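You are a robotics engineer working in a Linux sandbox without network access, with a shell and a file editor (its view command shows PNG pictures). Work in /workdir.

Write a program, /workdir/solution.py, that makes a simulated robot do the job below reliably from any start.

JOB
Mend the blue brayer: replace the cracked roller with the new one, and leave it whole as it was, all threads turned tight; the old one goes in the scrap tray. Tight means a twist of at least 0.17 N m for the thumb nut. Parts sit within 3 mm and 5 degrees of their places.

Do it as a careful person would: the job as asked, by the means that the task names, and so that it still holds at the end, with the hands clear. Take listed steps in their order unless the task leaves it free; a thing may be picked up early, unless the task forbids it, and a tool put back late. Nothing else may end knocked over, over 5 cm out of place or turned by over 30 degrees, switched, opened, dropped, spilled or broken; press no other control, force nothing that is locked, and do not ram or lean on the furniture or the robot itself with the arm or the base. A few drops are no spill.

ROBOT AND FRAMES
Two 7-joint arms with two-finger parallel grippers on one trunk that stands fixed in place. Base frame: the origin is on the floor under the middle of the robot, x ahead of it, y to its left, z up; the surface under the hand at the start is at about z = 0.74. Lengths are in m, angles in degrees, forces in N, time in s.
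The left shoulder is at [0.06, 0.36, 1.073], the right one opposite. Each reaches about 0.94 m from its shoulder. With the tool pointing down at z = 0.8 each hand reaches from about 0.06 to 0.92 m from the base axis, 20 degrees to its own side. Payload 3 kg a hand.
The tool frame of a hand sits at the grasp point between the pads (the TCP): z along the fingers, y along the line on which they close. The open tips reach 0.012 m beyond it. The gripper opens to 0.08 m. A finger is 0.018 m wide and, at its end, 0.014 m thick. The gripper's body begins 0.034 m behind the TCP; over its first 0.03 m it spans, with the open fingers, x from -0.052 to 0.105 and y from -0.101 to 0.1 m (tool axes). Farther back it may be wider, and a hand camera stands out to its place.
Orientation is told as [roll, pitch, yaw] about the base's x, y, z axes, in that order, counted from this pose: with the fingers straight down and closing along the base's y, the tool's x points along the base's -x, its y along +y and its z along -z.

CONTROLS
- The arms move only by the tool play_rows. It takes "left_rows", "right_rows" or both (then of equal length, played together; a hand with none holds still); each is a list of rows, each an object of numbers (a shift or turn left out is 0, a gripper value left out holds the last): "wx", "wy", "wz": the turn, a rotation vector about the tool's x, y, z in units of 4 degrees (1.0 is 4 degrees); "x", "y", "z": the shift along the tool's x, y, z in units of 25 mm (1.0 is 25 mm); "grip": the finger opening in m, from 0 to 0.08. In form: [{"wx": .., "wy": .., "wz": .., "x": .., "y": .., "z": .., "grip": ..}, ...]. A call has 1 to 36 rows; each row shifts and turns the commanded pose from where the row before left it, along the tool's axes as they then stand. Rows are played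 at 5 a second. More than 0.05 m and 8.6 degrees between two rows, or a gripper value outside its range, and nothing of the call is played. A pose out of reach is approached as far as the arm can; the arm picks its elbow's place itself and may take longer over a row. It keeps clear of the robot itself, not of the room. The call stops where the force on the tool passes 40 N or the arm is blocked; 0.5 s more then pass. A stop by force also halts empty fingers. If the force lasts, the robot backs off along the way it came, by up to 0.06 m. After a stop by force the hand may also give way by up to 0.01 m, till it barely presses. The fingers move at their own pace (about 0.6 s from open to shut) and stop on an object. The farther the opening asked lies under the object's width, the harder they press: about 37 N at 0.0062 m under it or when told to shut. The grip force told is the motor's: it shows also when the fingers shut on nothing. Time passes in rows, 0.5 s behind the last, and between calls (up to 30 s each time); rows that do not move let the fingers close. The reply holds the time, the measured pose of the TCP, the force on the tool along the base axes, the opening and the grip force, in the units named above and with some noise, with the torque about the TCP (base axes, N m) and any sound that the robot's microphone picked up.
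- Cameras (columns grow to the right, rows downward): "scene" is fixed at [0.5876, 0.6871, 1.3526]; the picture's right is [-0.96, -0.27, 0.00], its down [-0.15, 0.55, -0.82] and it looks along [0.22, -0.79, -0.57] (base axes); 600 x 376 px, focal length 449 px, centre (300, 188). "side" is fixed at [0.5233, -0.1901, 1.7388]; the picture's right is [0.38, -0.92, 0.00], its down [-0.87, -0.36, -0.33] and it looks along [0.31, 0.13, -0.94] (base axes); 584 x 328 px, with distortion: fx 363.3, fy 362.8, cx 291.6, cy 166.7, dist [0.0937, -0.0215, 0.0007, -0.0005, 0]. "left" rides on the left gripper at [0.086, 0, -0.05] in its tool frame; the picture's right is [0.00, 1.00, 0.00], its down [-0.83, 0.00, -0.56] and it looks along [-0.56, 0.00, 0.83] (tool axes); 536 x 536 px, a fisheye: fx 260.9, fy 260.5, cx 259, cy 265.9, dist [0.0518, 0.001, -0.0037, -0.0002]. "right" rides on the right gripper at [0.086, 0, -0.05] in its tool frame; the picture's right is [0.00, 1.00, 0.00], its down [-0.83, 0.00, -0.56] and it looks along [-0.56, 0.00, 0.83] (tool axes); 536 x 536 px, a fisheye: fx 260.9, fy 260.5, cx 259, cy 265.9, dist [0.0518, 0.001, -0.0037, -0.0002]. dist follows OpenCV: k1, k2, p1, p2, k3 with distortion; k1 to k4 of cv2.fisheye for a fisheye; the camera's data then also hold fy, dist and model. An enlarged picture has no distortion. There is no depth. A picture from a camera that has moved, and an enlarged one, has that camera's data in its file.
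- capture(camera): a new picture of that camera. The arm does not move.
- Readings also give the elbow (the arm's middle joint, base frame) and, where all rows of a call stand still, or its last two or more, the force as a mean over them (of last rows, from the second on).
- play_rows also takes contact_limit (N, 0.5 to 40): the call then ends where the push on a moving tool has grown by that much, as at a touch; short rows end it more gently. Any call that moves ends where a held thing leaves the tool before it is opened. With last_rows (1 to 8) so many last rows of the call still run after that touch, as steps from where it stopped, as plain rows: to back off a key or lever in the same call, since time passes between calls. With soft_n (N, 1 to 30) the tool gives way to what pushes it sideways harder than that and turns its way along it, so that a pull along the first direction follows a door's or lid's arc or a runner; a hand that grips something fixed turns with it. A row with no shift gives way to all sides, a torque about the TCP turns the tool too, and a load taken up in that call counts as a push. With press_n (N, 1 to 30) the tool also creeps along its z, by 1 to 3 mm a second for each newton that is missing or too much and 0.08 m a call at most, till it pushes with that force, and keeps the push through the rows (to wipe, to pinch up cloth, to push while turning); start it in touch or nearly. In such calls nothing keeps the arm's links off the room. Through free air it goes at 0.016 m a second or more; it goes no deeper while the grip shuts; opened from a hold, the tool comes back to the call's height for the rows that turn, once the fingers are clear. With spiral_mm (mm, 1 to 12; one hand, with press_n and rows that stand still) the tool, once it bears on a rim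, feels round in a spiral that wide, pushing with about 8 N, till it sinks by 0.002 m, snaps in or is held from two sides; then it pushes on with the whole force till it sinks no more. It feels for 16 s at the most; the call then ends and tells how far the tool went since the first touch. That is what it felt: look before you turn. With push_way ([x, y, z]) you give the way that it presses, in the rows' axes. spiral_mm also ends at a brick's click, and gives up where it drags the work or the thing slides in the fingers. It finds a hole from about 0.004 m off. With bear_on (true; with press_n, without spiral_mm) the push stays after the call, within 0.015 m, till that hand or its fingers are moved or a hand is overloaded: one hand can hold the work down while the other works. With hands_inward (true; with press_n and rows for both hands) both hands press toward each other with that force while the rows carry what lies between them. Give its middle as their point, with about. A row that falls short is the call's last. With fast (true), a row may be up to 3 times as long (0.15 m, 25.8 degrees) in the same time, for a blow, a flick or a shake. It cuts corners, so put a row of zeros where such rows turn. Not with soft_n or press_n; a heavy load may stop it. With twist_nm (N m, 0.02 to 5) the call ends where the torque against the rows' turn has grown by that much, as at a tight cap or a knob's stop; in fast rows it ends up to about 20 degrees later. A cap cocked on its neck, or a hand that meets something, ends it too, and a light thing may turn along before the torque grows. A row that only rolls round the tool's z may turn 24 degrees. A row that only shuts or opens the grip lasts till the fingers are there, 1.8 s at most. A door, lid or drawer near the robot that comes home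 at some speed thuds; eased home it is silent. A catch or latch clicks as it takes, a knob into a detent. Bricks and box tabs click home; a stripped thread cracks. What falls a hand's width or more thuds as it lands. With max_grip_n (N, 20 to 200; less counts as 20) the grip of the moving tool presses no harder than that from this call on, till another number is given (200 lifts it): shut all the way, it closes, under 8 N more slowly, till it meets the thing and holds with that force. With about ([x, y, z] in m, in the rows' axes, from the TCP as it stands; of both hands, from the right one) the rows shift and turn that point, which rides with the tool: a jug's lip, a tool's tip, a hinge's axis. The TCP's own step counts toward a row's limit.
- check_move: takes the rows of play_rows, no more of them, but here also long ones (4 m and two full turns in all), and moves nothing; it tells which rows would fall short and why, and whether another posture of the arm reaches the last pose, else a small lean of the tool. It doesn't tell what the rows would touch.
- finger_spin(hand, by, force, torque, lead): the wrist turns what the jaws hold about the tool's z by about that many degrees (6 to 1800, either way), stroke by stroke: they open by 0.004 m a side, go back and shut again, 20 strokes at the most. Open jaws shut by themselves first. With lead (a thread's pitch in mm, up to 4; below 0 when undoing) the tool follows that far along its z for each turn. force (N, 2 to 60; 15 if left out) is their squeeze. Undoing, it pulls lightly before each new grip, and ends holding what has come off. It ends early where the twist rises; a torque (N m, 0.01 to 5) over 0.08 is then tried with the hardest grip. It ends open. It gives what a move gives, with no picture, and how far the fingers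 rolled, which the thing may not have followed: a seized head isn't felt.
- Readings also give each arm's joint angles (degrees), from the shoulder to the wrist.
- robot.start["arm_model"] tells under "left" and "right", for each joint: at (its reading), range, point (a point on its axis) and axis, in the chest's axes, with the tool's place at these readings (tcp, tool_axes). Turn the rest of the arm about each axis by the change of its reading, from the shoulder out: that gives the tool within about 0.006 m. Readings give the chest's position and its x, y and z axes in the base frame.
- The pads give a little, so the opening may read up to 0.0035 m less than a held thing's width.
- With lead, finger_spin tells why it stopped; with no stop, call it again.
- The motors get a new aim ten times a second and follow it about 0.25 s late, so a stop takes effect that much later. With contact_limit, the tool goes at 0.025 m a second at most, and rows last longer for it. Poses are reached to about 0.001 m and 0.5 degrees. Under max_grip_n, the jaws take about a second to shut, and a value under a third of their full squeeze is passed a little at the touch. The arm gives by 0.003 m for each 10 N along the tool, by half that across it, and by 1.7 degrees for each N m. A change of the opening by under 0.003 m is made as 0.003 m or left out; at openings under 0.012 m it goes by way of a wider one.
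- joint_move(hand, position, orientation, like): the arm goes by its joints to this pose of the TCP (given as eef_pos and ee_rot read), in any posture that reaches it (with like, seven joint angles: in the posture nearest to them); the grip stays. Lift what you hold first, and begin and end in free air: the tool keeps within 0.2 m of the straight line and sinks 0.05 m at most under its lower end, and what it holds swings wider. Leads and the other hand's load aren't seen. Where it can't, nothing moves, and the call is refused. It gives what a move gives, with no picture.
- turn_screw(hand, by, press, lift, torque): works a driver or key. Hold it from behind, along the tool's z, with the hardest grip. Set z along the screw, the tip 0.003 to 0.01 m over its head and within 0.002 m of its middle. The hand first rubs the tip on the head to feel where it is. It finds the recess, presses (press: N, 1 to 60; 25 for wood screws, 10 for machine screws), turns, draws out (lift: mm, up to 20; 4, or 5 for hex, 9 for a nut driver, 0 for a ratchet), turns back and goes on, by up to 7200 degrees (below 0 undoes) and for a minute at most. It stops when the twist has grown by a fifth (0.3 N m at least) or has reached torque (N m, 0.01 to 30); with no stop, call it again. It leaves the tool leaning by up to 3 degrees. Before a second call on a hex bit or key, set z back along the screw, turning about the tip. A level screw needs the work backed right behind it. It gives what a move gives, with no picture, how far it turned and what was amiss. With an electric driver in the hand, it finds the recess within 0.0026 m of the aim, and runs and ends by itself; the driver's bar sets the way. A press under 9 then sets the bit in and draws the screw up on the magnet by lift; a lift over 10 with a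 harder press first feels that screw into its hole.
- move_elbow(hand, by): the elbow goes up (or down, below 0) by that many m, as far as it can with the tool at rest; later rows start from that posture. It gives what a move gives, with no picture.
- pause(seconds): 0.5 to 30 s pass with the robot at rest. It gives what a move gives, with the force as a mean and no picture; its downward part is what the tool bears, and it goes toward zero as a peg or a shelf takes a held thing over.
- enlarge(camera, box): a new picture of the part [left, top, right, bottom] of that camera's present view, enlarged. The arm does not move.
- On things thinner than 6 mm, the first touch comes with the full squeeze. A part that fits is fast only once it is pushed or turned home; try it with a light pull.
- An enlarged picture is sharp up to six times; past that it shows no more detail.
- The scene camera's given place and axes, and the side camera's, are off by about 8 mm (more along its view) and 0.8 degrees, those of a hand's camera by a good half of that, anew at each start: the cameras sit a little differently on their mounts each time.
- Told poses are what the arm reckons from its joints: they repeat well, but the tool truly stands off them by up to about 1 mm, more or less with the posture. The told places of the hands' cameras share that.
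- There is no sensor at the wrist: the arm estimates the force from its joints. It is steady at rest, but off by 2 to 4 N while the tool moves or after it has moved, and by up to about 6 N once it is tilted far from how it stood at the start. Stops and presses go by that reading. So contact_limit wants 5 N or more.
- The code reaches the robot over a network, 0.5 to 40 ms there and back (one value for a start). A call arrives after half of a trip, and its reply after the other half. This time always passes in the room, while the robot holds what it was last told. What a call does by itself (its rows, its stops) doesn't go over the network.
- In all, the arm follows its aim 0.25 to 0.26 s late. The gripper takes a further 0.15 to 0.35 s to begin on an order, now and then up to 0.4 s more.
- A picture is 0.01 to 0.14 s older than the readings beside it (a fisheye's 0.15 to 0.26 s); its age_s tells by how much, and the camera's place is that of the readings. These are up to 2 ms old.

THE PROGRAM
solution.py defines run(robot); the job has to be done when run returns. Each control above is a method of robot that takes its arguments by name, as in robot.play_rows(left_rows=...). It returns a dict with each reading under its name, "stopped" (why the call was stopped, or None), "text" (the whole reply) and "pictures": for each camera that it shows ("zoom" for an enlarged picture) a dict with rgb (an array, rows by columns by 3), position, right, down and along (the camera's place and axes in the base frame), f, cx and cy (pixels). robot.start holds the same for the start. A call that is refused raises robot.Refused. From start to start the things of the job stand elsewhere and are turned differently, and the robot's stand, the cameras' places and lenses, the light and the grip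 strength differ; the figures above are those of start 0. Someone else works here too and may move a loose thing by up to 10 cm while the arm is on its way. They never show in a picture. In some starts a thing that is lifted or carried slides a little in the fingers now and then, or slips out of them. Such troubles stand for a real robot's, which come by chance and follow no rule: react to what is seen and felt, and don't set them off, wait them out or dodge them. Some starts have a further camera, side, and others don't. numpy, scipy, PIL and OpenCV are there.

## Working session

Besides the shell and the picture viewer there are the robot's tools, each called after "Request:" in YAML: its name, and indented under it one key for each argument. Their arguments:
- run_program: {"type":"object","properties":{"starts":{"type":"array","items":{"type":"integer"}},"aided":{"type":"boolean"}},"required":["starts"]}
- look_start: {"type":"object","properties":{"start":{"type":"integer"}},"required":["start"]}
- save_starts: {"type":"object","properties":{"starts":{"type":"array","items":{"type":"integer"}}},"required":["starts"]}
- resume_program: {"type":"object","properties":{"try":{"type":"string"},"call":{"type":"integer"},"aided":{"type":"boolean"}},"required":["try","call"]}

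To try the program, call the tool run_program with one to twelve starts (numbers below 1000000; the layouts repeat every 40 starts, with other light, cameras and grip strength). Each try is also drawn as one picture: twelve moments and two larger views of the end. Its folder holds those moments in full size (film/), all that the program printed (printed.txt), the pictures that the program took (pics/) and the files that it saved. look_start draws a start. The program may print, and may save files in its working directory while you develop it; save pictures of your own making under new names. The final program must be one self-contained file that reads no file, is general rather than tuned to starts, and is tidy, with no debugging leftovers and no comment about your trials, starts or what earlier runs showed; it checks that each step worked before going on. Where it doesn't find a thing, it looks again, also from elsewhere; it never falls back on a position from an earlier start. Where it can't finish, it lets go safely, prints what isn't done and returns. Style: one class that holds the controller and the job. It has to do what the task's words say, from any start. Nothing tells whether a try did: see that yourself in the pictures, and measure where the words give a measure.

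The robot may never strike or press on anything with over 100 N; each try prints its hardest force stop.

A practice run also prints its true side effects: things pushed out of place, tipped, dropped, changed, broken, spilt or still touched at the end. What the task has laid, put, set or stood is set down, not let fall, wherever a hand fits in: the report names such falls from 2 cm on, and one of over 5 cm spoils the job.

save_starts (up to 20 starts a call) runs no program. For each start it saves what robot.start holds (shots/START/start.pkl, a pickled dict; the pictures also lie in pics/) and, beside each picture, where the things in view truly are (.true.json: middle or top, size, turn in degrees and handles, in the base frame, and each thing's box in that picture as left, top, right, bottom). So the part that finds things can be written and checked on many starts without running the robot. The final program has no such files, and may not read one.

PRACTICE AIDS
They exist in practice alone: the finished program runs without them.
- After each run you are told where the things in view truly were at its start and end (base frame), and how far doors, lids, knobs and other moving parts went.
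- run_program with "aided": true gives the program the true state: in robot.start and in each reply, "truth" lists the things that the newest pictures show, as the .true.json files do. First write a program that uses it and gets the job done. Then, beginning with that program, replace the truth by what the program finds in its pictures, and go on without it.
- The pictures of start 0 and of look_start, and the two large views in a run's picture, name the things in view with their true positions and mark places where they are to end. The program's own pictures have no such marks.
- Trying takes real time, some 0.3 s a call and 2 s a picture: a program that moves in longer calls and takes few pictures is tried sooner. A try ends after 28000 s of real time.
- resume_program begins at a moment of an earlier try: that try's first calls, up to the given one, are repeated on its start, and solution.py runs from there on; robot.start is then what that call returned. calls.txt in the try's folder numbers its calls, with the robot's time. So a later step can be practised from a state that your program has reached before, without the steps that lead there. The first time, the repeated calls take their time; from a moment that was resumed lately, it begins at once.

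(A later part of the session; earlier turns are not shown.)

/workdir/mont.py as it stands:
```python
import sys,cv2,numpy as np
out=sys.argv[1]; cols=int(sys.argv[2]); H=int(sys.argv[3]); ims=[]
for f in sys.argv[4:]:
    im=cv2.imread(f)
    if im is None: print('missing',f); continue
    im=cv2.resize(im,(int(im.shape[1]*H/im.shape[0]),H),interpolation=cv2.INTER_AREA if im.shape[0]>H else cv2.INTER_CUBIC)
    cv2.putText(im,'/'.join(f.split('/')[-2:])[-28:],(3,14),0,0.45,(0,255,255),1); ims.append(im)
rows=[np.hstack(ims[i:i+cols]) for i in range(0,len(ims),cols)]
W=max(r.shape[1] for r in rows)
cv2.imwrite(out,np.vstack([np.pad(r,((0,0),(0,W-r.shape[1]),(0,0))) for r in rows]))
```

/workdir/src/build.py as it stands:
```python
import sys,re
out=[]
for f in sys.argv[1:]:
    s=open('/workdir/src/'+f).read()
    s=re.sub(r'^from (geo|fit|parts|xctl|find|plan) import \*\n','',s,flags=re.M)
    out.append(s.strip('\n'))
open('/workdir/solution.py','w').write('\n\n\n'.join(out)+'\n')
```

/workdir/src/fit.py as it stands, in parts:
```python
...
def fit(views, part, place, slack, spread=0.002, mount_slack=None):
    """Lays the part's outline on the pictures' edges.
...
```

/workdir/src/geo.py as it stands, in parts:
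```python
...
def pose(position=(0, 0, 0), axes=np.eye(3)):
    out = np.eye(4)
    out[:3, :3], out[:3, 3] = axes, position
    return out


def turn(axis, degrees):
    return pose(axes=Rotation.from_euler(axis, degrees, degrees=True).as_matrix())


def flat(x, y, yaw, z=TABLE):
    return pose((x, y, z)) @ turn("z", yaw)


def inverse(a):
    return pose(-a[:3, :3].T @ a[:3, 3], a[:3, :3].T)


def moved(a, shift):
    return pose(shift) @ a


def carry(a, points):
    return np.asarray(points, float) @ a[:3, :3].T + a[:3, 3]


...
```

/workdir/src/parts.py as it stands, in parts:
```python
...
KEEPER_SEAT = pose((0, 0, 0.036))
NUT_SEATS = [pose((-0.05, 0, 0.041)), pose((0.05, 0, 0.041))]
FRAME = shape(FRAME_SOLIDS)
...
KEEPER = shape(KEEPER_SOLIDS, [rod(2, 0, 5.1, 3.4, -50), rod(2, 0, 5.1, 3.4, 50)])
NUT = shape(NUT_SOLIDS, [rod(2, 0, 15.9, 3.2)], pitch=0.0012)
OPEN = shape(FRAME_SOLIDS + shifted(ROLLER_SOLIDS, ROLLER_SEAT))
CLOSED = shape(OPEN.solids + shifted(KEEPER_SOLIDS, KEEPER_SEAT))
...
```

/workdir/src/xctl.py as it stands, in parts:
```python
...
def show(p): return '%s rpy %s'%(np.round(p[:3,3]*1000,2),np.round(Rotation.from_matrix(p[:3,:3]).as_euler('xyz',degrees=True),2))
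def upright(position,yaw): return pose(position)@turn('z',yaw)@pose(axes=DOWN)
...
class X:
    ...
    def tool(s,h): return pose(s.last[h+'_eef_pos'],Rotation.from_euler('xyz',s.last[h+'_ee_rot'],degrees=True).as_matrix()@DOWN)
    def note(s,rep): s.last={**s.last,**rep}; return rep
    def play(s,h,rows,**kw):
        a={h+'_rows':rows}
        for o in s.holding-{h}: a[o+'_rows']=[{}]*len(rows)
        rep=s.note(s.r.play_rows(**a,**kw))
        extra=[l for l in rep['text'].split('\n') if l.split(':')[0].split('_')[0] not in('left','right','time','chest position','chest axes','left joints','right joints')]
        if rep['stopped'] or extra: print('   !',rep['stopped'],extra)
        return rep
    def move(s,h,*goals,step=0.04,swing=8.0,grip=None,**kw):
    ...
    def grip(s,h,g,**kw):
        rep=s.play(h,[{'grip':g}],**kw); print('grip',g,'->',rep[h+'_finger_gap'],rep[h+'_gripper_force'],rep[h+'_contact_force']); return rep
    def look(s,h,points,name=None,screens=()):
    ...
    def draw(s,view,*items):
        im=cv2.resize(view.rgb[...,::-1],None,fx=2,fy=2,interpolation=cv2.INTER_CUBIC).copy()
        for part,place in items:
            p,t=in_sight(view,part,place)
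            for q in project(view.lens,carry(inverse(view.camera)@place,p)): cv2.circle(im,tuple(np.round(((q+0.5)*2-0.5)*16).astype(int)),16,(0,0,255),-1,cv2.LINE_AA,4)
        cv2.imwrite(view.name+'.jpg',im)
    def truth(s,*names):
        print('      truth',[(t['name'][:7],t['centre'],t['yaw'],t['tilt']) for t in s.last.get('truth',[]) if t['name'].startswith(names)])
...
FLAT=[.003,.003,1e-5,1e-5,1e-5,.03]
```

View /workdir/view/m1.png

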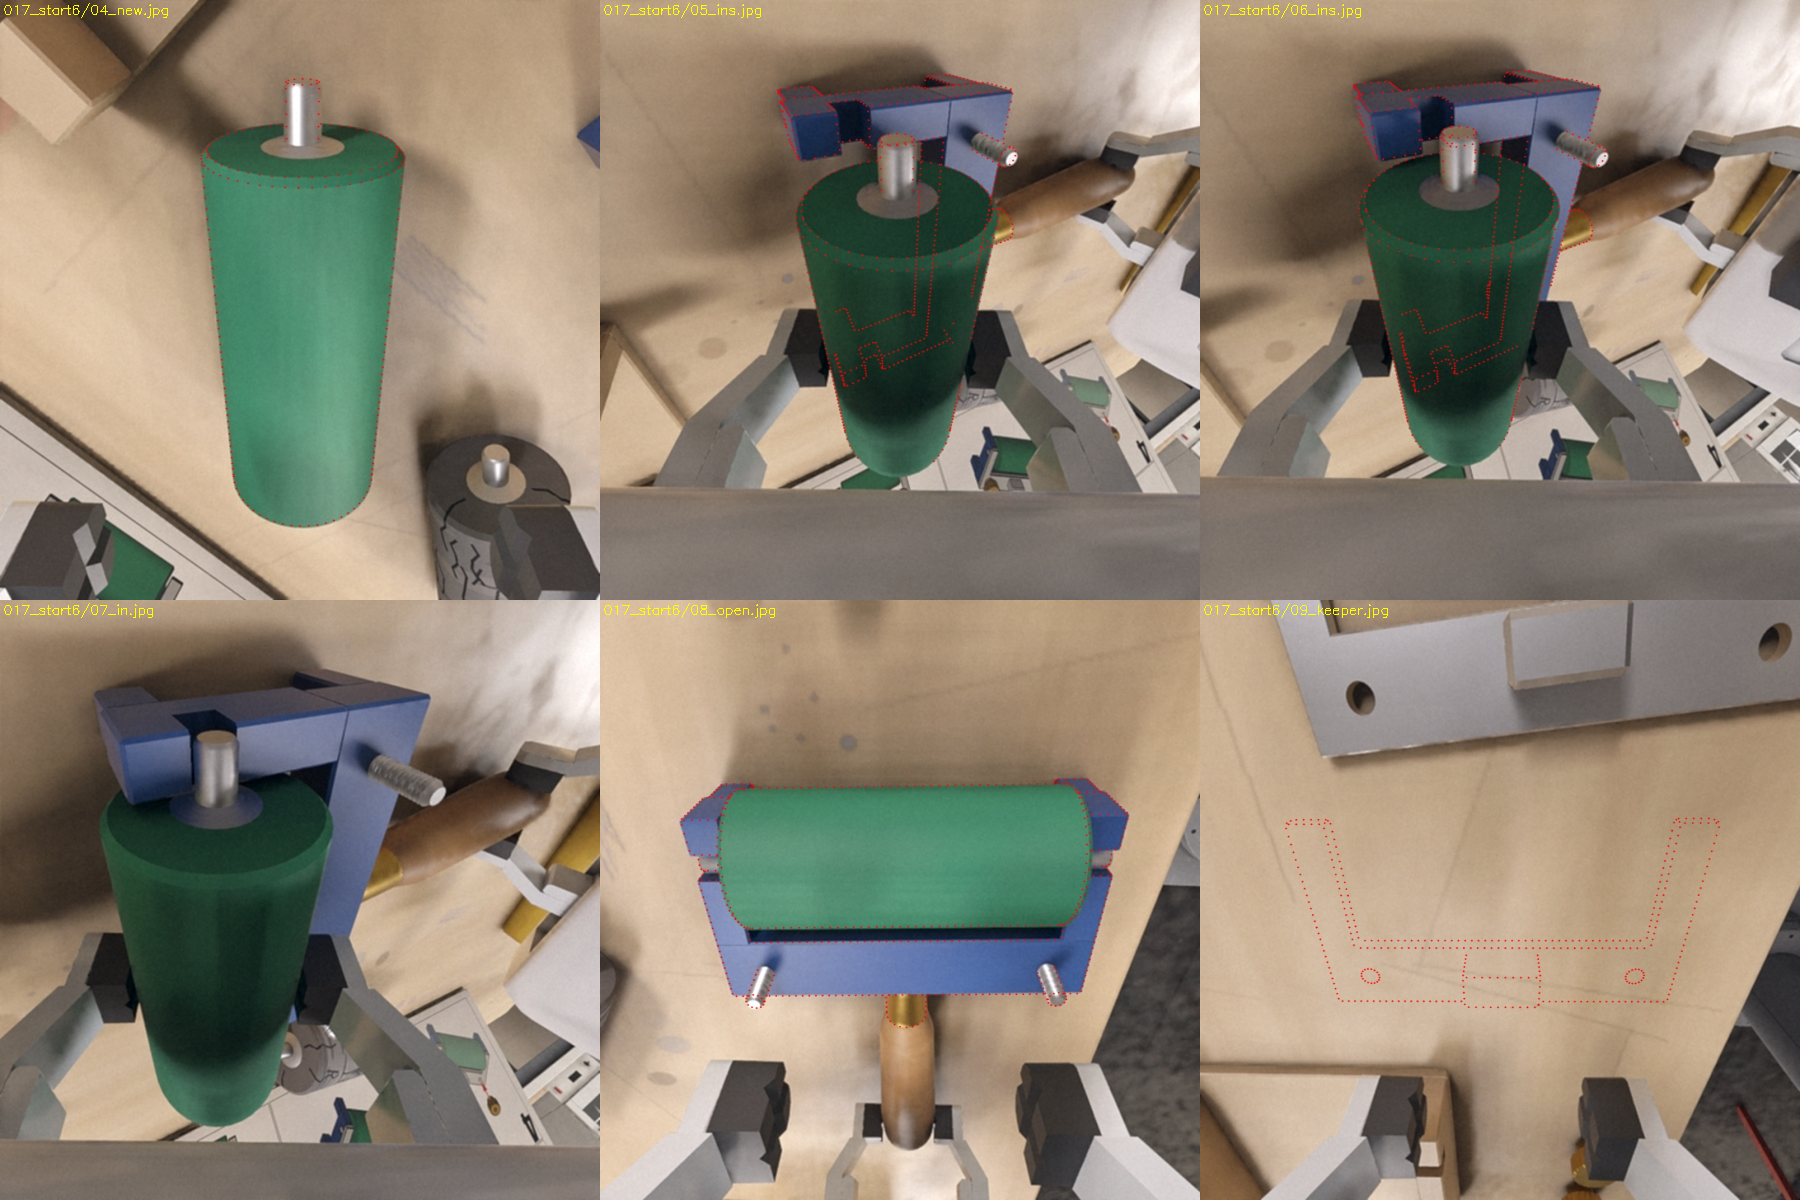

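```bash
cd /workdir && grep "stopped" runs/017_start6/printed.txt | cut -c1-250; tail -26 runs/017_start6/calls.txt; cd src; sed -i "s/if l.split(':')\[0\].split('_')\[0\] not in(/if 'joints allow' not in l and l.split(':')[0].split('_')[0] not in(/" xctl.py
cat > x18.py <<'EOF'
def run(robot):
    s=X(robot,['left']); h='right'
    s.note(robot.pause(seconds=0.5))
    s.corr[h]=pose((.0009,.0015,-.00041),Rotation.from_euler('xyz',[.23,-.6,-.21],degrees=True).as_matrix())
    F=flat(.6249,-.1437,2.66)
    K=flat(.611-.022*math.sin(math.radians(7)),-.576+.022,7); LUG=upright((0,-.004,.0205),90)
    s.move(h,moved(K@LUG,(0,0,.05)))
    v=s.look(h,carry(K,KEEPER.points),'keeper'); K,sc,_=fit([v],KEEPER,K,FLAT,.003); s.draw(v,(KEEPER,K)); print('keeper',show(K),sc); s.truth('keep')
    s.move(h,moved(K@LUG,(0,0,.01)),K@LUG,step=.015); s.grip(h,0); grasp=inverse(s.tool(h))@K; print('grasp',show(grasp))
    s.move(h,moved(K@LUG,(0,0,.075)),step=.02)
    seat=F@KEEPER_SEAT
    s.move(h,moved(seat,(0,0,.04))@inverse(grasp)); s.move(h,moved(seat,(0,0,.02))@inverse(grasp),step=.01)
    for i in range(3):
        held=s.tool(h)@grasp
        v=s.look(h,np.r_[carry(F,OPEN.points),carry(held,KEEPER.points)],'kins')
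        held,sc,_=fit([v],KEEPER,held,[.001,.002,.001,.03,.005,.005],.001); grasp=inverse(v.tool)@held
        v.screens.append((KEEPER.solids,held))
        F2,sc2,_=fit([v],OPEN,F,[.002,.002,1e-4,1e-5,1e-5,.01],.001); v.screens.pop(); s.draw(v,(OPEN,F2),(KEEPER,held)); 
        print('grasp',show(grasp),sc,'frame',show(F2),sc2,'rel',show(inverse(F2@KEEPER_SEAT)@held))
        seat=F2@KEEPER_SEAT
        s.move(h,moved(seat,(0,0,.018))@inverse(grasp),step=.01)
    print('rel',show(inverse(seat)@s.tool(h)@grasp))
    s.move(h,moved(seat,(0,0,-.001))@inverse(grasp),step=.002,contact_limit=8)
    print('rel',show(inverse(seat)@s.tool(h)@grasp))
    v=s.look(h,carry(F,FRAME.points),'kin'); s.draw(v); s.truth('bray','keep')
EOF
python3 build.py geo.py fit.py parts.py xctl.py x18.py
```

```text
   ! stopped in row 8 (right hand): the force on the tool changed by as much as was asked; the commanded pose now lies on the row's line, as far along as the tool got ["left joints allow a turn about the tool's z of: [180.0, -220.0]", "right joints a
218 384.4 s play_rows
219 385.9 s play_rows
220 388.9 s play_rows
221 389.6 s play_rows
222 389.7 s enlarge
223 391.9 s play_rows
224 392.9 s play_rows
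225 393.6 s play_rows
226 393.6 s enlarge
227 395.0 s play_rows
228 396.4 s play_rows
229 397.7 s play_rows
230 399.9 s play_rows
231 401.0 s play_rows
232 401.8 s play_rows
233 401.8 s enlarge
234 402.7 s play_rows
235 403.4 s play_rows
236 403.4 s enlarge
237 404.3 s play_rows
238 405.0 s play_rows
239 405.1 s enlarge
240 405.9 s play_rows
241 408.4 s play_rows
242 409.2 s play_rows
243 409.2 s enlarge
```

Request:
resume_program:
  try: "runs/017_start6"
  call: 226
  aided: true

```text
start 6: the program ran to its end; ended at 413 s after 22 calls; force stops 0; side effects: br frame is still touched; br keeper is still touched; picture: runs/018_start6/film.png
truly, at the start (base frame, m): brayer frame middle [0.619, -0.106, 0.766], turned 1.0 degrees; new roller middle [0.775, -0.205, 0.762], turned -131.0 degrees; keeper plate middle [0.621, -0.17, 0.786], turned 1.0 degrees; thumb nut middle [0.57, -0.149, 0.789], turned 1.0 degrees; thumb nut middle [0.67, -0.147, 0.789], turned 1.0 degrees; cracked roller middle [0.621, -0.19, 0.77], turned 1.0 degrees; scrap top [0.71, 0.2, 0.744], turned -87.0 degrees; scrap tray middle [0.71, 0.2, 0.755], turned -87.0 degrees; roller cradle middle [0.71, -0.34, 0.758], turned 0.0 degrees
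truly, at the end (base frame, m): brayer frame middle [0.622, -0.101, 0.766], turned 3.0 degrees; new roller middle [0.627, -0.185, 0.77], turned -177.0 degrees; keeper plate middle [0.626, -0.165, 0.786], turned 3.0 degrees; thumb nut middle [0.57, -0.29, 0.748], turned -163.0 degrees; thumb nut middle [0.569, -0.339, 0.748], turned 165.0 degrees; cracked roller middle [0.789, -0.079, 0.762], turned 60.0 degrees; scrap top [0.71, 0.2, 0.744], turned -87.0 degrees; roller cradle middle [0.71, -0.34, 0.758], turned 0.0 degrees; scrap tray middle [0.71, 0.2, 0.755], turned -87.0 degrees; leaflet middle [0.985, -0.052, 0.873], turned -95.0 degrees
move right [ 608.2 -558.1  810.3] err [-0.61 -0.13 -0.2 ] [-0.1 -0.1  0.1] F [0.0, 0.3, -0.4] T [-0.11, 0.19, -0.06] gap 0.0398 t 395.8
keeper [ 608.19 -554.18  740.  ] rpy [-0.   -0.    6.86] 0.7332619428634644
      truth [('keeper ', [0.611, -0.576, 0.75], 7.0, 0)]
move right [ 609.2 -558.   760.4] err [ 0.53  0.15 -0.1 ] [-0.1  -0.    0.06] F [1.6, -0.4, 1.9] T [0.01, -0.02, 0.0] gap 0.0398 t 398.1
grip 0 -> 0.0253 42.2 [1.5, -0.4, 1.8]
grasp [-3.8   0.43 20.4 ] rpy [180.     0.1  -90.06]
move right [ 608.5 -559.2  835.7] err [-0.17 -1.05  0.2 ] [-0.2  -0.1   0.16] F [0.9, -0.7, -0.8] T [0.02, 0.2, -0.02] gap 0.0253 t 400.8
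move right [ 623.8 -146.5  836.3] err [-1.74  0.97 -0.1 ] [ 0.6 -0.1 -0.2] F [-0.6, 0.0, 0.2] T [-0.16, -0.11, 0.07] gap 0.0253 t 403.6
move right [ 625.2 -147.8  817.1] err [-0.34 -0.33  0.7 ] [ 0.1 -0.1 -0.3] F [-0.5, 1.2, 0.8] T [-0.04, 0.04, 0.04] gap 0.0253 t 404.7
grasp [-3.84  0.27 19.9 ] rpy [179.75   0.08 -89.99] 0.866653323173523 frame [ 624.58 -143.89  740.01] rpy [-0.  -0.   2.6] 0.8054594993591309 rel [ 0.05 -0.16 21.19] rpy [-0.15 -0.08  0.3 ]
move right [ 625.9 -147.9  813.5] err [ 0.85 -0.1  -0.4 ] [-0.52  0.25  0.2 ] F [0.1, 1.6, 1.1] T [-0.15, 0.1, -0.07] gap 0.0253 t 406.3
grasp [-3.89  0.11 19.83] rpy [179.7    0.02 -90.  ] 0.8492823839187622 frame [ 624.62 -143.74  740.02] rpy [-0.   -0.    2.65] 0.8206666707992554 rel [ 0.62 -0.41 18.05] rpy [-0.3   0.48 -0.25]
move right [ 624.7 -147.9  813.3] err [-0.22 -0.18 -0.53] [0.02 0.2  0.25] F [-0.8, 0.3, 0.7] T [0.0, 0.06, 0.04] gap 0.0253 t 407.9
grasp [-4.12  0.21 19.56] rpy [179.73   0.03 -89.97] 0.8420149683952332 frame [ 624.42 -143.62  740.01] rpy [-0.   -0.    2.61] 0.7978353500366211 rel [-0.11 -0.03 17.74] rpy [-0.17 -0.03 -0.24]
move right [ 624.6 -147.7  813.5] err [-0.24  0.12 -0.05] [-0.07 -0.33 -0.26] F [-0.1, 0.0, -0.2] T [-0.05, 0.06, 0.04] gap 0.0253 t 409.6
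rel [-0.28  0.24 17.98] rpy [0.33 0.07 0.26]
move right [ 624.7 -147.3  796.3] err [-0.14  0.52  1.75] [0.13 0.17 0.24] F [1.5, -0.2, 3.3] T [0.08, 0.01, 0.02] gap 0.0253 t 412.1
rel [-0.05  0.47  0.74] rpy [-0.17 -0.13 -0.24]
      truth [('brayer ', [0.622, -0.101, 0.766], 3.0, 0), ('keeper ', [0.626, -0.165, 0.786], 3.0, 0)]
```

```bash
cd /workdir && cat runs/018_start6/printed.txt | cut -c1-220; python3 mont.py view/m1.png 2 850 runs/018_start6/0[1345]*.jpg
```

```text
move right [ 608.2 -558.1  810.3] err [-0.61 -0.13 -0.2 ] [-0.1 -0.1  0.1] F [0.0, 0.3, -0.4] T [-0.11, 0.19, -0.06] gap 0.0398 t 395.8
keeper [ 608.19 -554.18  740.  ] rpy [-0.   -0.    6.86] 0.7332619428634644
      truth [('keeper ', [0.611, -0.576, 0.75], 7.0, 0)]
move right [ 609.2 -558.   760.4] err [ 0.53  0.15 -0.1 ] [-0.1  -0.    0.06] F [1.6, -0.4, 1.9] T [0.01, -0.02, 0.0] gap 0.0398 t 398.1
grip 0 -> 0.0253 42.2 [1.5, -0.4, 1.8]
grasp [-3.8   0.43 20.4 ] rpy [180.     0.1  -90.06]
move right [ 608.5 -559.2  835.7] err [-0.17 -1.05  0.2 ] [-0.2  -0.1   0.16] F [0.9, -0.7, -0.8] T [0.02, 0.2, -0.02] gap 0.0253 t 400.8
move right [ 623.8 -146.5  836.3] err [-1.74  0.97 -0.1 ] [ 0.6 -0.1 -0.2] F [-0.6, 0.0, 0.2] T [-0.16, -0.11, 0.07] gap 0.0253 t 403.6
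move right [ 625.2 -147.8  817.1] err [-0.34 -0.33  0.7 ] [ 0.1 -0.1 -0.3] F [-0.5, 1.2, 0.8] T [-0.04, 0.04, 0.04] gap 0.0253 t 404.7
grasp [-3.84  0.27 19.9 ] rpy [179.75   0.08 -89.99] 0.866653323173523 frame [ 624.58 -143.89  740.01] rpy [-0.  -0.   2.6] 0.8054594993591309 rel [ 0.05 -0.16 21.19] rpy [-0.15 -0.08  0.3 ]
move right [ 625.9 -147.9  813.5] err [ 0.85 -0.1  -0.4 ] [-0.52  0.25  0.2 ] F [0.1, 1.6, 1.1] T [-0.15, 0.1, -0.07] gap 0.0253 t 406.3
grasp [-3.89  0.11 19.83] rpy [179.7    0.02 -90.  ] 0.8492823839187622 frame [ 624.62 -143.74  740.02] rpy [-0.   -0.    2.65] 0.8206666707992554 rel [ 0.62 -0.41 18.05] rpy [-0.3   0.48 -0.25]
move right [ 624.7 -147.9  813.3] err [-0.22 -0.18 -0.53] [0.02 0.2  0.25] F [-0.8, 0.3, 0.7] T [0.0, 0.06, 0.04] gap 0.0253 t 407.9
grasp [-4.12  0.21 19.56] rpy [179.73   0.03 -89.97] 0.8420149683952332 frame [ 624.42 -143.62  740.01] rpy [-0.   -0.    2.61] 0.7978353500366211 rel [-0.11 -0.03 17.74] rpy [-0.17 -0.03 -0.24]
move right [ 624.6 -147.7  813.5] err [-0.24  0.12 -0.05] [-0.07 -0.33 -0.26] F [-0.1, 0.0, -0.2] T [-0.05, 0.06, 0.04] gap 0.0253 t 409.6
rel [-0.28  0.24 17.98] rpy [0.33 0.07 0.26]
move right [ 624.7 -147.3  796.3] err [-0.14  0.52  1.75] [0.13 0.17 0.24] F [1.5, -0.2, 3.3] T [0.08, 0.01, 0.02] gap 0.0253 t 412.1
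rel [-0.05  0.47  0.74] rpy [-0.17 -0.13 -0.24]
      truth [('brayer ', [0.622, -0.101, 0.766], 3.0, 0), ('keeper ', [0.626, -0.165, 0.786], 3.0, 0)]
```

View /workdir/view/m1.png

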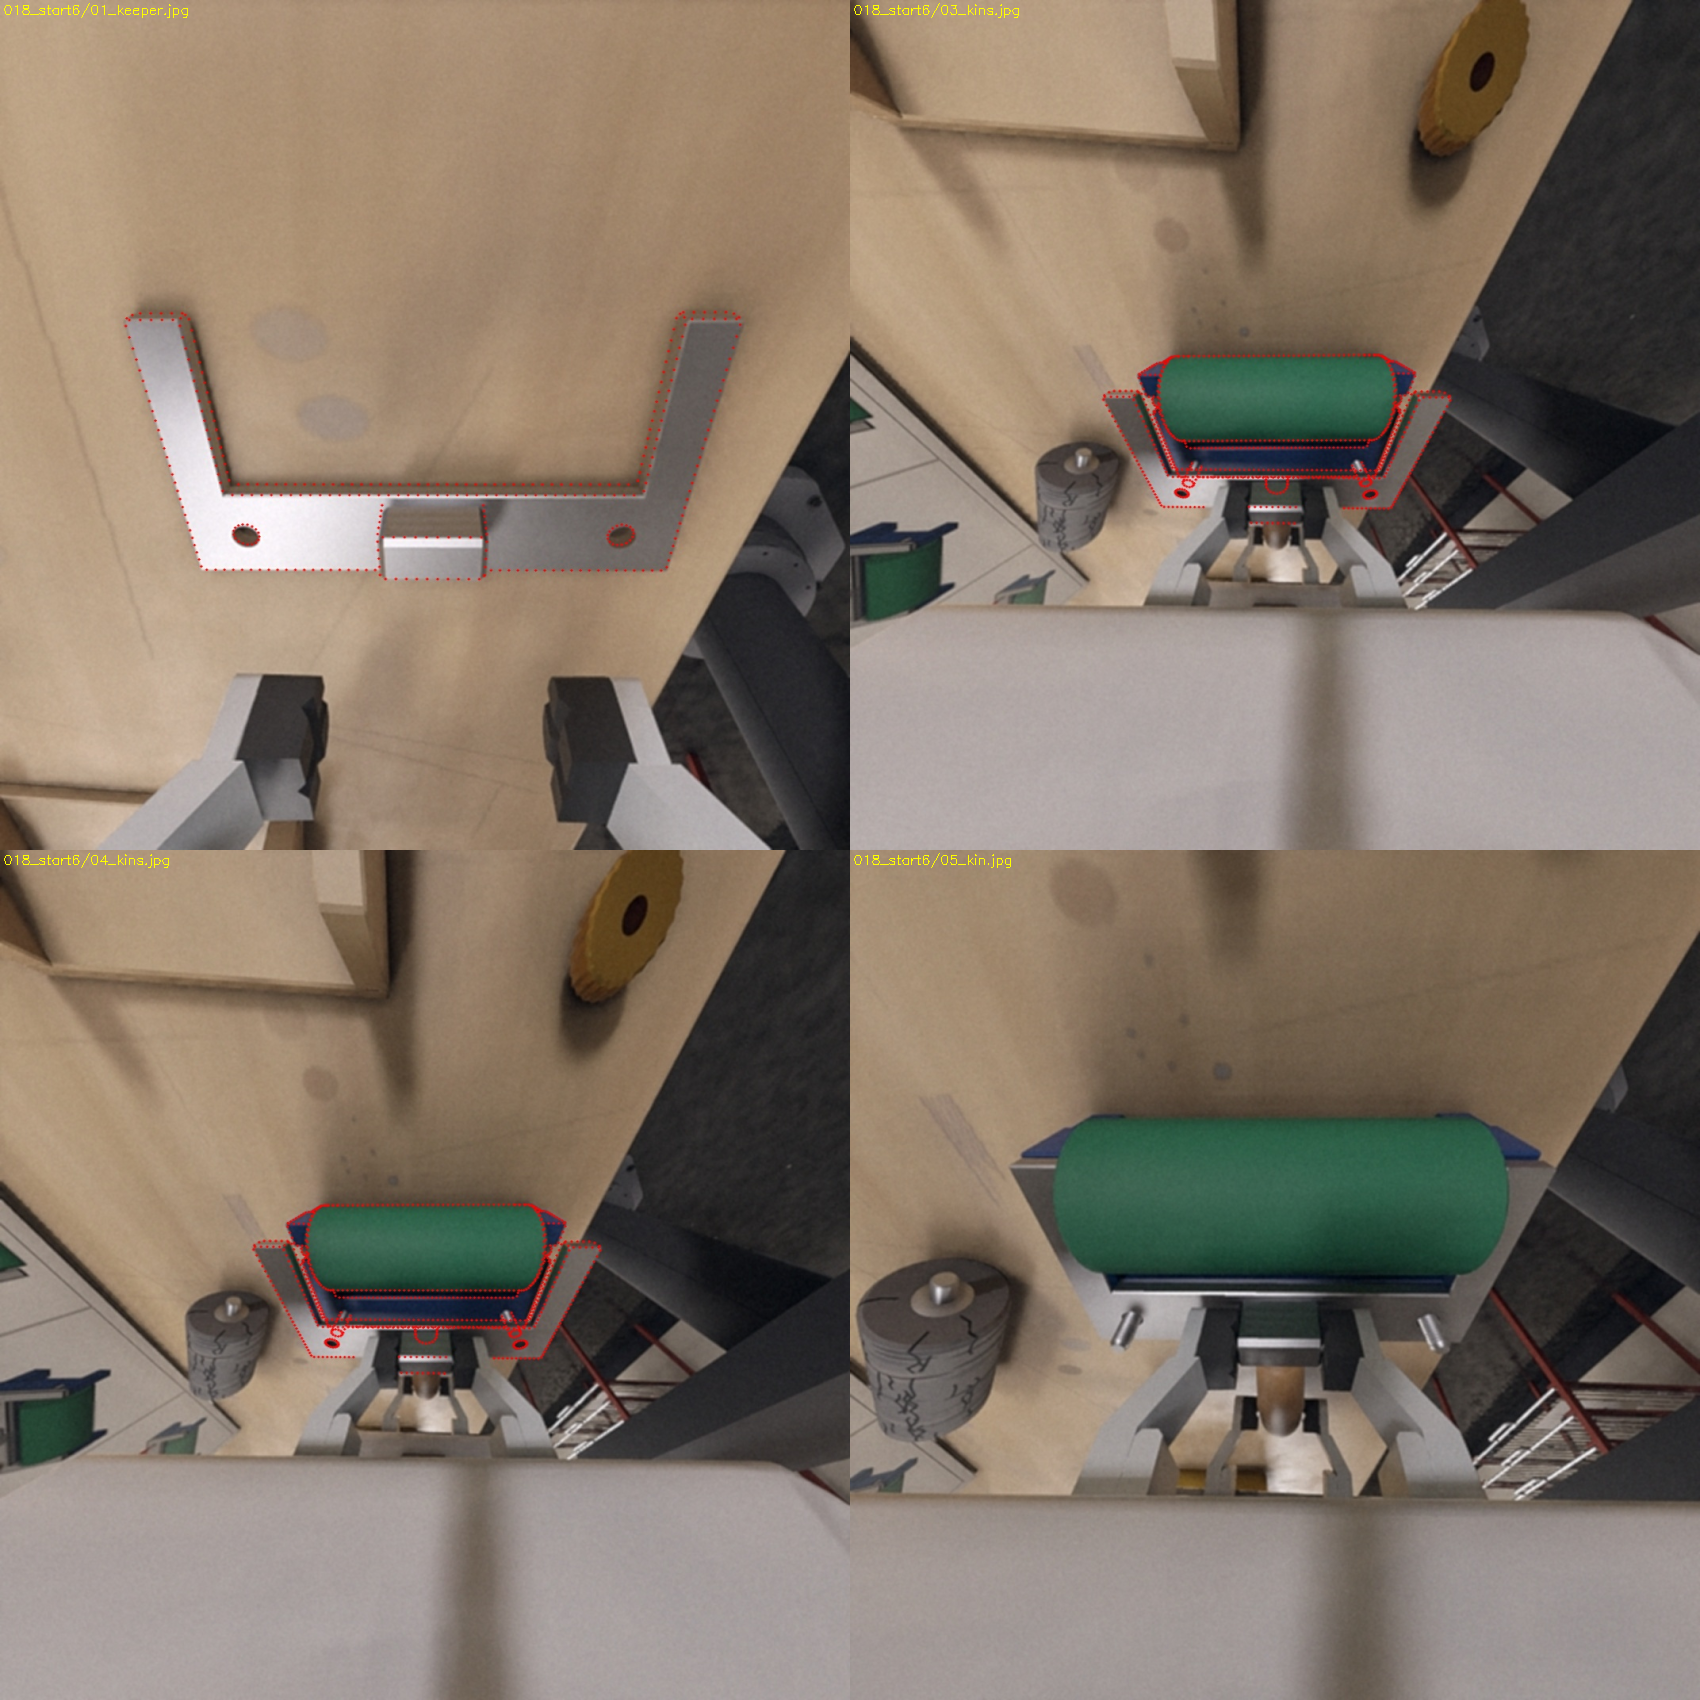

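```bash
cd /workdir && tail -1 runs/018_start6/calls.txt; cd src; cat > x19.py <<'EOF'
def run(robot):
    s=X(robot,['left']); h='right'
    s.note(robot.pause(seconds=0.5))
    s.corr[h]=pose((.0009,.0015,-.00041),Rotation.from_euler('xyz',[.23,-.6,-.21],degrees=True).as_matrix())
    F=flat(.62455,-.1437,2.62); seat=F@KEEPER_SEAT
    grasp=inverse(s.tool(h))@seat
    for off in [(.0008,0,0),(0,-.0008,0),(0,.0013,0),(-.0013,0,0),(0,0,1.2),(.002,0,0)]:
        s.move(h,moved(seat,(0,0,.019))@inverse(grasp),step=.005)
        goal=seat@pose((off[0],off[1],0))@turn('z',off[2])
        for k in range(2): s.move(h,moved(goal,(0,0,.018))@inverse(grasp))
        print('OFF',off,'rel',show(inverse(seat)@s.tool(h)@grasp))
        s.move(h,moved(goal,(0,0,.008))@inverse(grasp),step=.002,contact_limit=10)
        print('  -> rel',show(inverse(seat)@s.tool(h)@grasp)); s.truth('bray','keep')
    s.move(h,moved(seat,(0,0,.019))@inverse(grasp),step=.005)
    held=s.tool(h)@grasp
    vs=[s.look(h,carry(F,[(u*.035,-.06,.04),(u*.068,.015,.06),(u*.068,-.06,.06)]),'kins') for u in(-1,1)]
    held,sc,_=fit(vs,KEEPER,held,[.001,.002,.001,.03,.005,.005],.001); grasp=inverse(vs[0].tool)@held
    for v in vs: v.screens.append((KEEPER.solids,held))
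    F2,sc2,_=fit(vs,OPEN,F,[.002,.002,1e-4,1e-5,1e-5,.01],.001); s.draw(vs[0],(OPEN,F2)); s.draw(vs[1],(OPEN,F2))
    print('grasp',show(grasp),sc,'frame',show(F2),sc2,'rel',show(inverse(F2@KEEPER_SEAT)@held))
    F=F2; seat=F@KEEPER_SEAT
    for k in range(2): s.move(h,moved(seat,(0,0,.018))@inverse(grasp))
    s.move(h,moved(seat,(0,0,-.001))@inverse(grasp),step=.002,contact_limit=10); print('  -> rel',show(inverse(seat)@s.tool(h)@grasp))
    s.grip(h,.036); s.move(h,moved(s.tool(h),(0,0,.05)))
    v=s.look(h,carry(F,CLOSED.points),'closed'); F,sc,_=fit([v],CLOSED,F,FLAT); print('closed',show(F),sc); s.truth('bray','keep')
    # nut
    N=flat(.570,-.290,90); G=upright((0,0,.0215),0)
    s.move(h,moved(N@G,(0,0,.08)),moved(N@G,(0,0,.03)))
    v=s.look(h,carry(N,NUT.points),'nut'); N,sc,_=fit([v],NUT,N,[.003,.003,1e-5,1e-5,1e-5,1e-5],.002); s.draw(v,(NUT,N)); print('nut',show(N),sc); s.truth('thumb')
    if sc<.4: return
    s.move(h,N@G,step=.01); s.grip(h,0); grasp=inverse(s.tool(h))@N; print('grasp',show(grasp))
    s.move(h,moved(N@G,(0,0,.07)),step=.02)
    seat=F@NUT_SEATS[0]@turn('z',90)
    s.move(h,moved(seat,(0,0,.028))@inverse(grasp)); s.move(h,moved(seat,(0,0,.016))@inverse(grasp),step=.01)
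    for i in range(2):
        held=s.tool(h)@grasp
        v=s.look(h,np.r_[carry(seat,NUT.points),carry(held,NUT.points)],'nins')
        held,sc,_=fit([v],NUT,held,[.002,.001,.002,.01,.05,1e-5],.001); grasp=inverse(v.tool)@held
        v.screens.append((NUT.solids,held))
        F2,sc2,_=fit([v],CLOSED,F,[.002,.002,1e-4,1e-5,1e-5,.002],.001); v.screens.pop(); s.draw(v,(CLOSED,F2),(NUT,held))
        seat=F2@NUT_SEATS[0]@turn('z',90)
        print('grasp',show(grasp),sc,'frame',show(F2),sc2,'rel',show(inverse(seat)@held))
        s.move(h,moved(seat,(0,0,.014))@inverse(grasp),step=.01)
    s.move(h,moved(seat,(0,0,.003))@inverse(grasp),step=.001,contact_limit=8); print('  -> rel',show(inverse(seat)@s.tool(h)@grasp)); s.truth('thumb')
    v=s.look(h,carry(seat,NUT.points),'non'); s.draw(v)
EOF
python3 build.py geo.py fit.py parts.py xctl.py x19.py
```

```text
248 412.9 s enlarge
```

Request:
resume_program:
  try: "runs/018_start6"
  call: 248
  aided: true

```text
start 6: the program ran to its end; ended at 465 s after 55 calls; force stops 0; side effects: br frame is still touched; br nut0 is still touched; picture: runs/019_start6/film.png
truly, at the start (base frame, m): brayer frame middle [0.619, -0.106, 0.766], turned 1.0 degrees; new roller middle [0.775, -0.205, 0.762], turned -131.0 degrees; keeper plate middle [0.621, -0.17, 0.786], turned 1.0 degrees; thumb nut middle [0.57, -0.149, 0.789], turned 1.0 degrees; thumb nut middle [0.67, -0.147, 0.789], turned 1.0 degrees; cracked roller middle [0.621, -0.19, 0.77], turned 1.0 degrees; scrap top [0.71, 0.2, 0.744], turned -87.0 degrees; scrap tray middle [0.71, 0.2, 0.755], turned -87.0 degrees; roller cradle middle [0.71, -0.34, 0.758], turned 0.0 degrees
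truly, at the end (base frame, m): brayer frame middle [0.622, -0.101, 0.766], turned 3.0 degrees; new roller middle [0.626, -0.185, 0.77], turned -177.0 degrees; keeper plate middle [0.626, -0.166, 0.786], turned 3.0 degrees; thumb nut middle [0.575, -0.151, 0.8], turned -161.0 degrees; thumb nut middle [0.569, -0.339, 0.748], turned 165.0 degrees; cracked roller middle [0.789, -0.079, 0.762], turned 60.0 degrees; scrap top [0.71, 0.2, 0.744], turned -87.0 degrees; scrap tray middle [0.71, 0.2, 0.755], turned -87.0 degrees; roller cradle middle [0.71, -0.34, 0.758], turned 0.0 degrees; leaflet middle [0.985, -0.052, 0.873], turned -95.0 degrees
  844.6] err [-0.4 -0.3 -1.5] [0. 0. 0.] F [2.2, -0.8, 0.3] T [0.1, 0.23, -0.09] gap 0.0363 t 448.6
closed [ 624.72 -143.49  740.09] rpy [-0.  -0.   2.6] 0.7046142816543579
      truth [('brayer ', [0.622, -0.101, 0.766], 3.0, 0), ('keeper ', [0.626, -0.166, 0.786], 3.0, 0)]
move right [ 569.9 -289.8  791.4] err [-0.1  0.2 -0.1] [-0.4 -0.3  0.3] F [1.4, -0.8, 0.4] T [0.04, -0.01, 0.04] gap 0.0363 t 451.1
nut [ 569.6 -289.8  740. ] rpy [ 0. -0. 90.] 0.695696234703064
      truth [('thumb n', [0.57, -0.29, 0.748], -163.0, 0), ('thumb n', [0.569, -0.339, 0.748], 165.0, 0)]
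move right [ 569.8 -290.9  761.3] err [ 0.2 -1.1 -0.2] [ 0.1  0.1 -0.2] F [-0.4, -0.9, 1.5] T [-0.05, -0.04, 0.1] gap 0.0363 t 453.1
grip 0 -> 0.0235 41.7 [0.6, -1.3, 0.7]
grasp [-0.74  0.03 21.1 ] rpy [-179.9    0.1 -179.8]
move right [ 569.2 -290.1  832.2] err [-0.4 -0.3  0.7] [ 0.1  0.1 -0.2] F [0.2, -0.5, 1.4] T [0.16, 0.02, 0.04] gap 0.0235 t 455.6
move right [ 575.4 -145.4  830.1] err [ 0.6   1.07 -0.09] [0.2 0.  0.4] F [-1.8, -0.1, 0.4] T [0.02, -0.2, 0.04] gap 0.0235 t 457.1
move right [ 575.1 -146.6  817.7] err [ 0.3  -0.13 -0.49] [-0.3  0.1 -0.1] F [0.5, -1.0, 0.3] T [0.03, 0.06, 0.12] gap 0.0235 t 458.1
grasp [-3.12  0.45 22.45] rpy [-179.94   -1.   -179.8 ] 0.6951934099197388 frame [ 624.22 -144.26  740.09] rpy [-0.   -0.    2.61] 0.9327961802482605 rel [ 3.04 -0.28 14.15] rpy [0.26 1.2  0.09]
move right [ 574.8 -149.5  817.6] err [-0.07  0.52  0.12] [ 0.03  0.09 -0.09] F [0.4, -0.4, -0.1] T [0.03, 0.05, 0.18] gap 0.0235 t 459.7
grasp [-4.02  0.51 23.14] rpy [-179.94   -0.55 -179.8 ] 0.6862776875495911 frame [ 624.25 -144.26  740.09] rpy [-0.   -0.    2.61] 0.9549698233604431 rel [ 1.19  0.04 13.44] rpy [-0.04 -0.35  0.09]
move right [ 574.9 -150.8  818.5] err [-0.09 -0.06  0.31] [ 0.04 -0.35 -0.09] F [0.1, -0.9, -0.3] T [0.06, -0.02, 0.2] gap 0.0235 t 461.2
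   ! stopped in row 11 (right hand): the force on the tool changed by as much as was asked; the commanded pose now lies on the row's line, as far along as the tool got ["stopped in row 11 (right hand): the force on the tool changed by as much as was asked; the commanded pose now lies on the row's line, as far along as the tool got"]
move right [ 575.  -151.1  813. ] err [ 0.01 -0.36  5.81] [ 0.14  0.15 -0.09] F [0.4, -1.2, -0.4] T [0.09, 0.12, 0.12] gap 0.0235 t 464.0
  -> rel [-0.42 -0.04  8.8 ] rpy [-0.14  0.15  0.09]
      truth [('thumb n', [0.575, -0.151, 0.8], -161.0, 1), ('thumb n', [0.569, -0.339, 0.748], 165.0, 0)]
```

```bash
cd /workdir && cat runs/019_start6/printed.txt | cut -c1-190 | grep -v "^move" | head -70; tail -1 runs/019_start6/calls.txt; python3 mont.py view/m1.png 3 600 runs/019_start6/*.jpg
```

```text
OFF (0.0008, 0, 0) rel [ 0.12 -0.11 18.  ] rpy [0.  0.2 0. ]
  -> rel [0.94 0.12 7.39] rpy [-0.1  0.2  0. ]
      truth [('brayer ', [0.622, -0.101, 0.766], 3.0, 0), ('keeper ', [0.626, -0.165, 0.794], 3.0, 0)]
OFF (0, -0.0008, 0) rel [-0.15 -0.86 17.93] rpy [0.4 0.3 0. ]
  -> rel [ 0.6  -0.77  7.19] rpy [-0.1  0.2  0. ]
      truth [('brayer ', [0.622, -0.101, 0.766], 3.0, 0), ('keeper ', [0.626, -0.166, 0.793], 3.0, 0)]
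OFF (0, 0.0013, 0) rel [-0.42  1.02 18.1 ] rpy [0.  0.2 0. ]
  -> rel [0.1  0.86 8.29] rpy [-0.1 -0.2  0.2]
      truth [('brayer ', [0.622, -0.101, 0.766], 3.0, 0), ('keeper ', [0.626, -0.164, 0.795], 3.0, 0)]
OFF (-0.0013, 0, 0) rel [-0.94  0.64 18.1 ] rpy [0.  0.2 0. ]
   ! stopped in row 5 (right hand): the force on the tool changed by as much as was asked; the commanded pose now lies on the row's line, as far along as the tool got ["stopped in row 5 (rig
  -> rel [-1.61  0.51 15.91] rpy [ 0.1 -0.2 -0. ]
      truth [('brayer ', [0.622, -0.101, 0.766], 3.0, 0), ('keeper ', [0.624, -0.165, 0.802], 3.0, 0)]
OFF (0, 0, 1.2) rel [-0.65  0.04 18.17] rpy [-0.5  0.2  1.5]
  -> rel [ 0.1  -0.17  7.91] rpy [ 0.1 -0.2  0.9]
      truth [('brayer ', [0.622, -0.101, 0.766], 3.0, 0), ('keeper ', [0.626, -0.165, 0.794], 4.0, 0)]
OFF (0.002, 0, 0) rel [ 1.64  0.06 17.71] rpy [ 0.1 -0.1 -0.1]
   ! stopped in row 5 (right hand): the force on the tool changed by as much as was asked; the commanded pose now lies on the row's line, as far along as the tool got ["stopped in row 5 (rig
  -> rel [ 1.35  0.18 15.01] rpy [ 0.1 -0.1 -0.1]
      truth [('brayer ', [0.622, -0.101, 0.766], 3.0, 0), ('keeper ', [0.627, -0.165, 0.802], 3.0, 0)]
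grasp [-4.11  0.28 19.24] rpy [179.47  -0.2  -90.01] 0.8364852070808411 frame [ 624.65 -143.52  740.09] rpy [-0.   -0.    2.72] 0.7673903703689575 rel [-0.07  0.52 20.1 ] rpy [-0.23 -0.1  -0
  -> rel [ 0.32 -0.24  0.81] rpy [-0.03  0.    0.08]
grip 0.036 -> 0.0363 0.1 [-0.2, -0.9, 2.2]
closed [ 624.72 -143.49  740.09] rpy [-0.  -0.   2.6] 0.7046142816543579
      truth [('brayer ', [0.622, -0.101, 0.766], 3.0, 0), ('keeper ', [0.626, -0.166, 0.786], 3.0, 0)]
nut [ 569.6 -289.8  740. ] rpy [ 0. -0. 90.] 0.695696234703064
      truth [('thumb n', [0.57, -0.29, 0.748], -163.0, 0), ('thumb n', [0.569, -0.339, 0.748], 165.0, 0)]
grip 0 -> 0.0235 41.7 [0.6, -1.3, 0.7]
grasp [-0.74  0.03 21.1 ] rpy [-179.9    0.1 -179.8]
grasp [-3.12  0.45 22.45] rpy [-179.94   -1.   -179.8 ] 0.6951934099197388 frame [ 624.22 -144.26  740.09] rpy [-0.   -0.    2.61] 0.9327961802482605 rel [ 3.04 -0.28 14.15] rpy [0.26 1.2  0
grasp [-4.02  0.51 23.14] rpy [-179.94   -0.55 -179.8 ] 0.6862776875495911 frame [ 624.25 -144.26  740.09] rpy [-0.   -0.    2.61] 0.9549698233604431 rel [ 1.19  0.04 13.44] rpy [-0.04 -0.35
   ! stopped in row 11 (right hand): the force on the tool changed by as much as was asked; the commanded pose now lies on the row's line, as far along as the tool got ["stopped in row 11 (r
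  -> rel [-0.42 -0.04  8.8 ] rpy [-0.14  0.15  0.09]
      truth [('thumb n', [0.575, -0.151, 0.8], -161.0, 1), ('thumb n', [0.569, -0.339, 0.748], 165.0, 0)]
303 464.8 s enlarge
```

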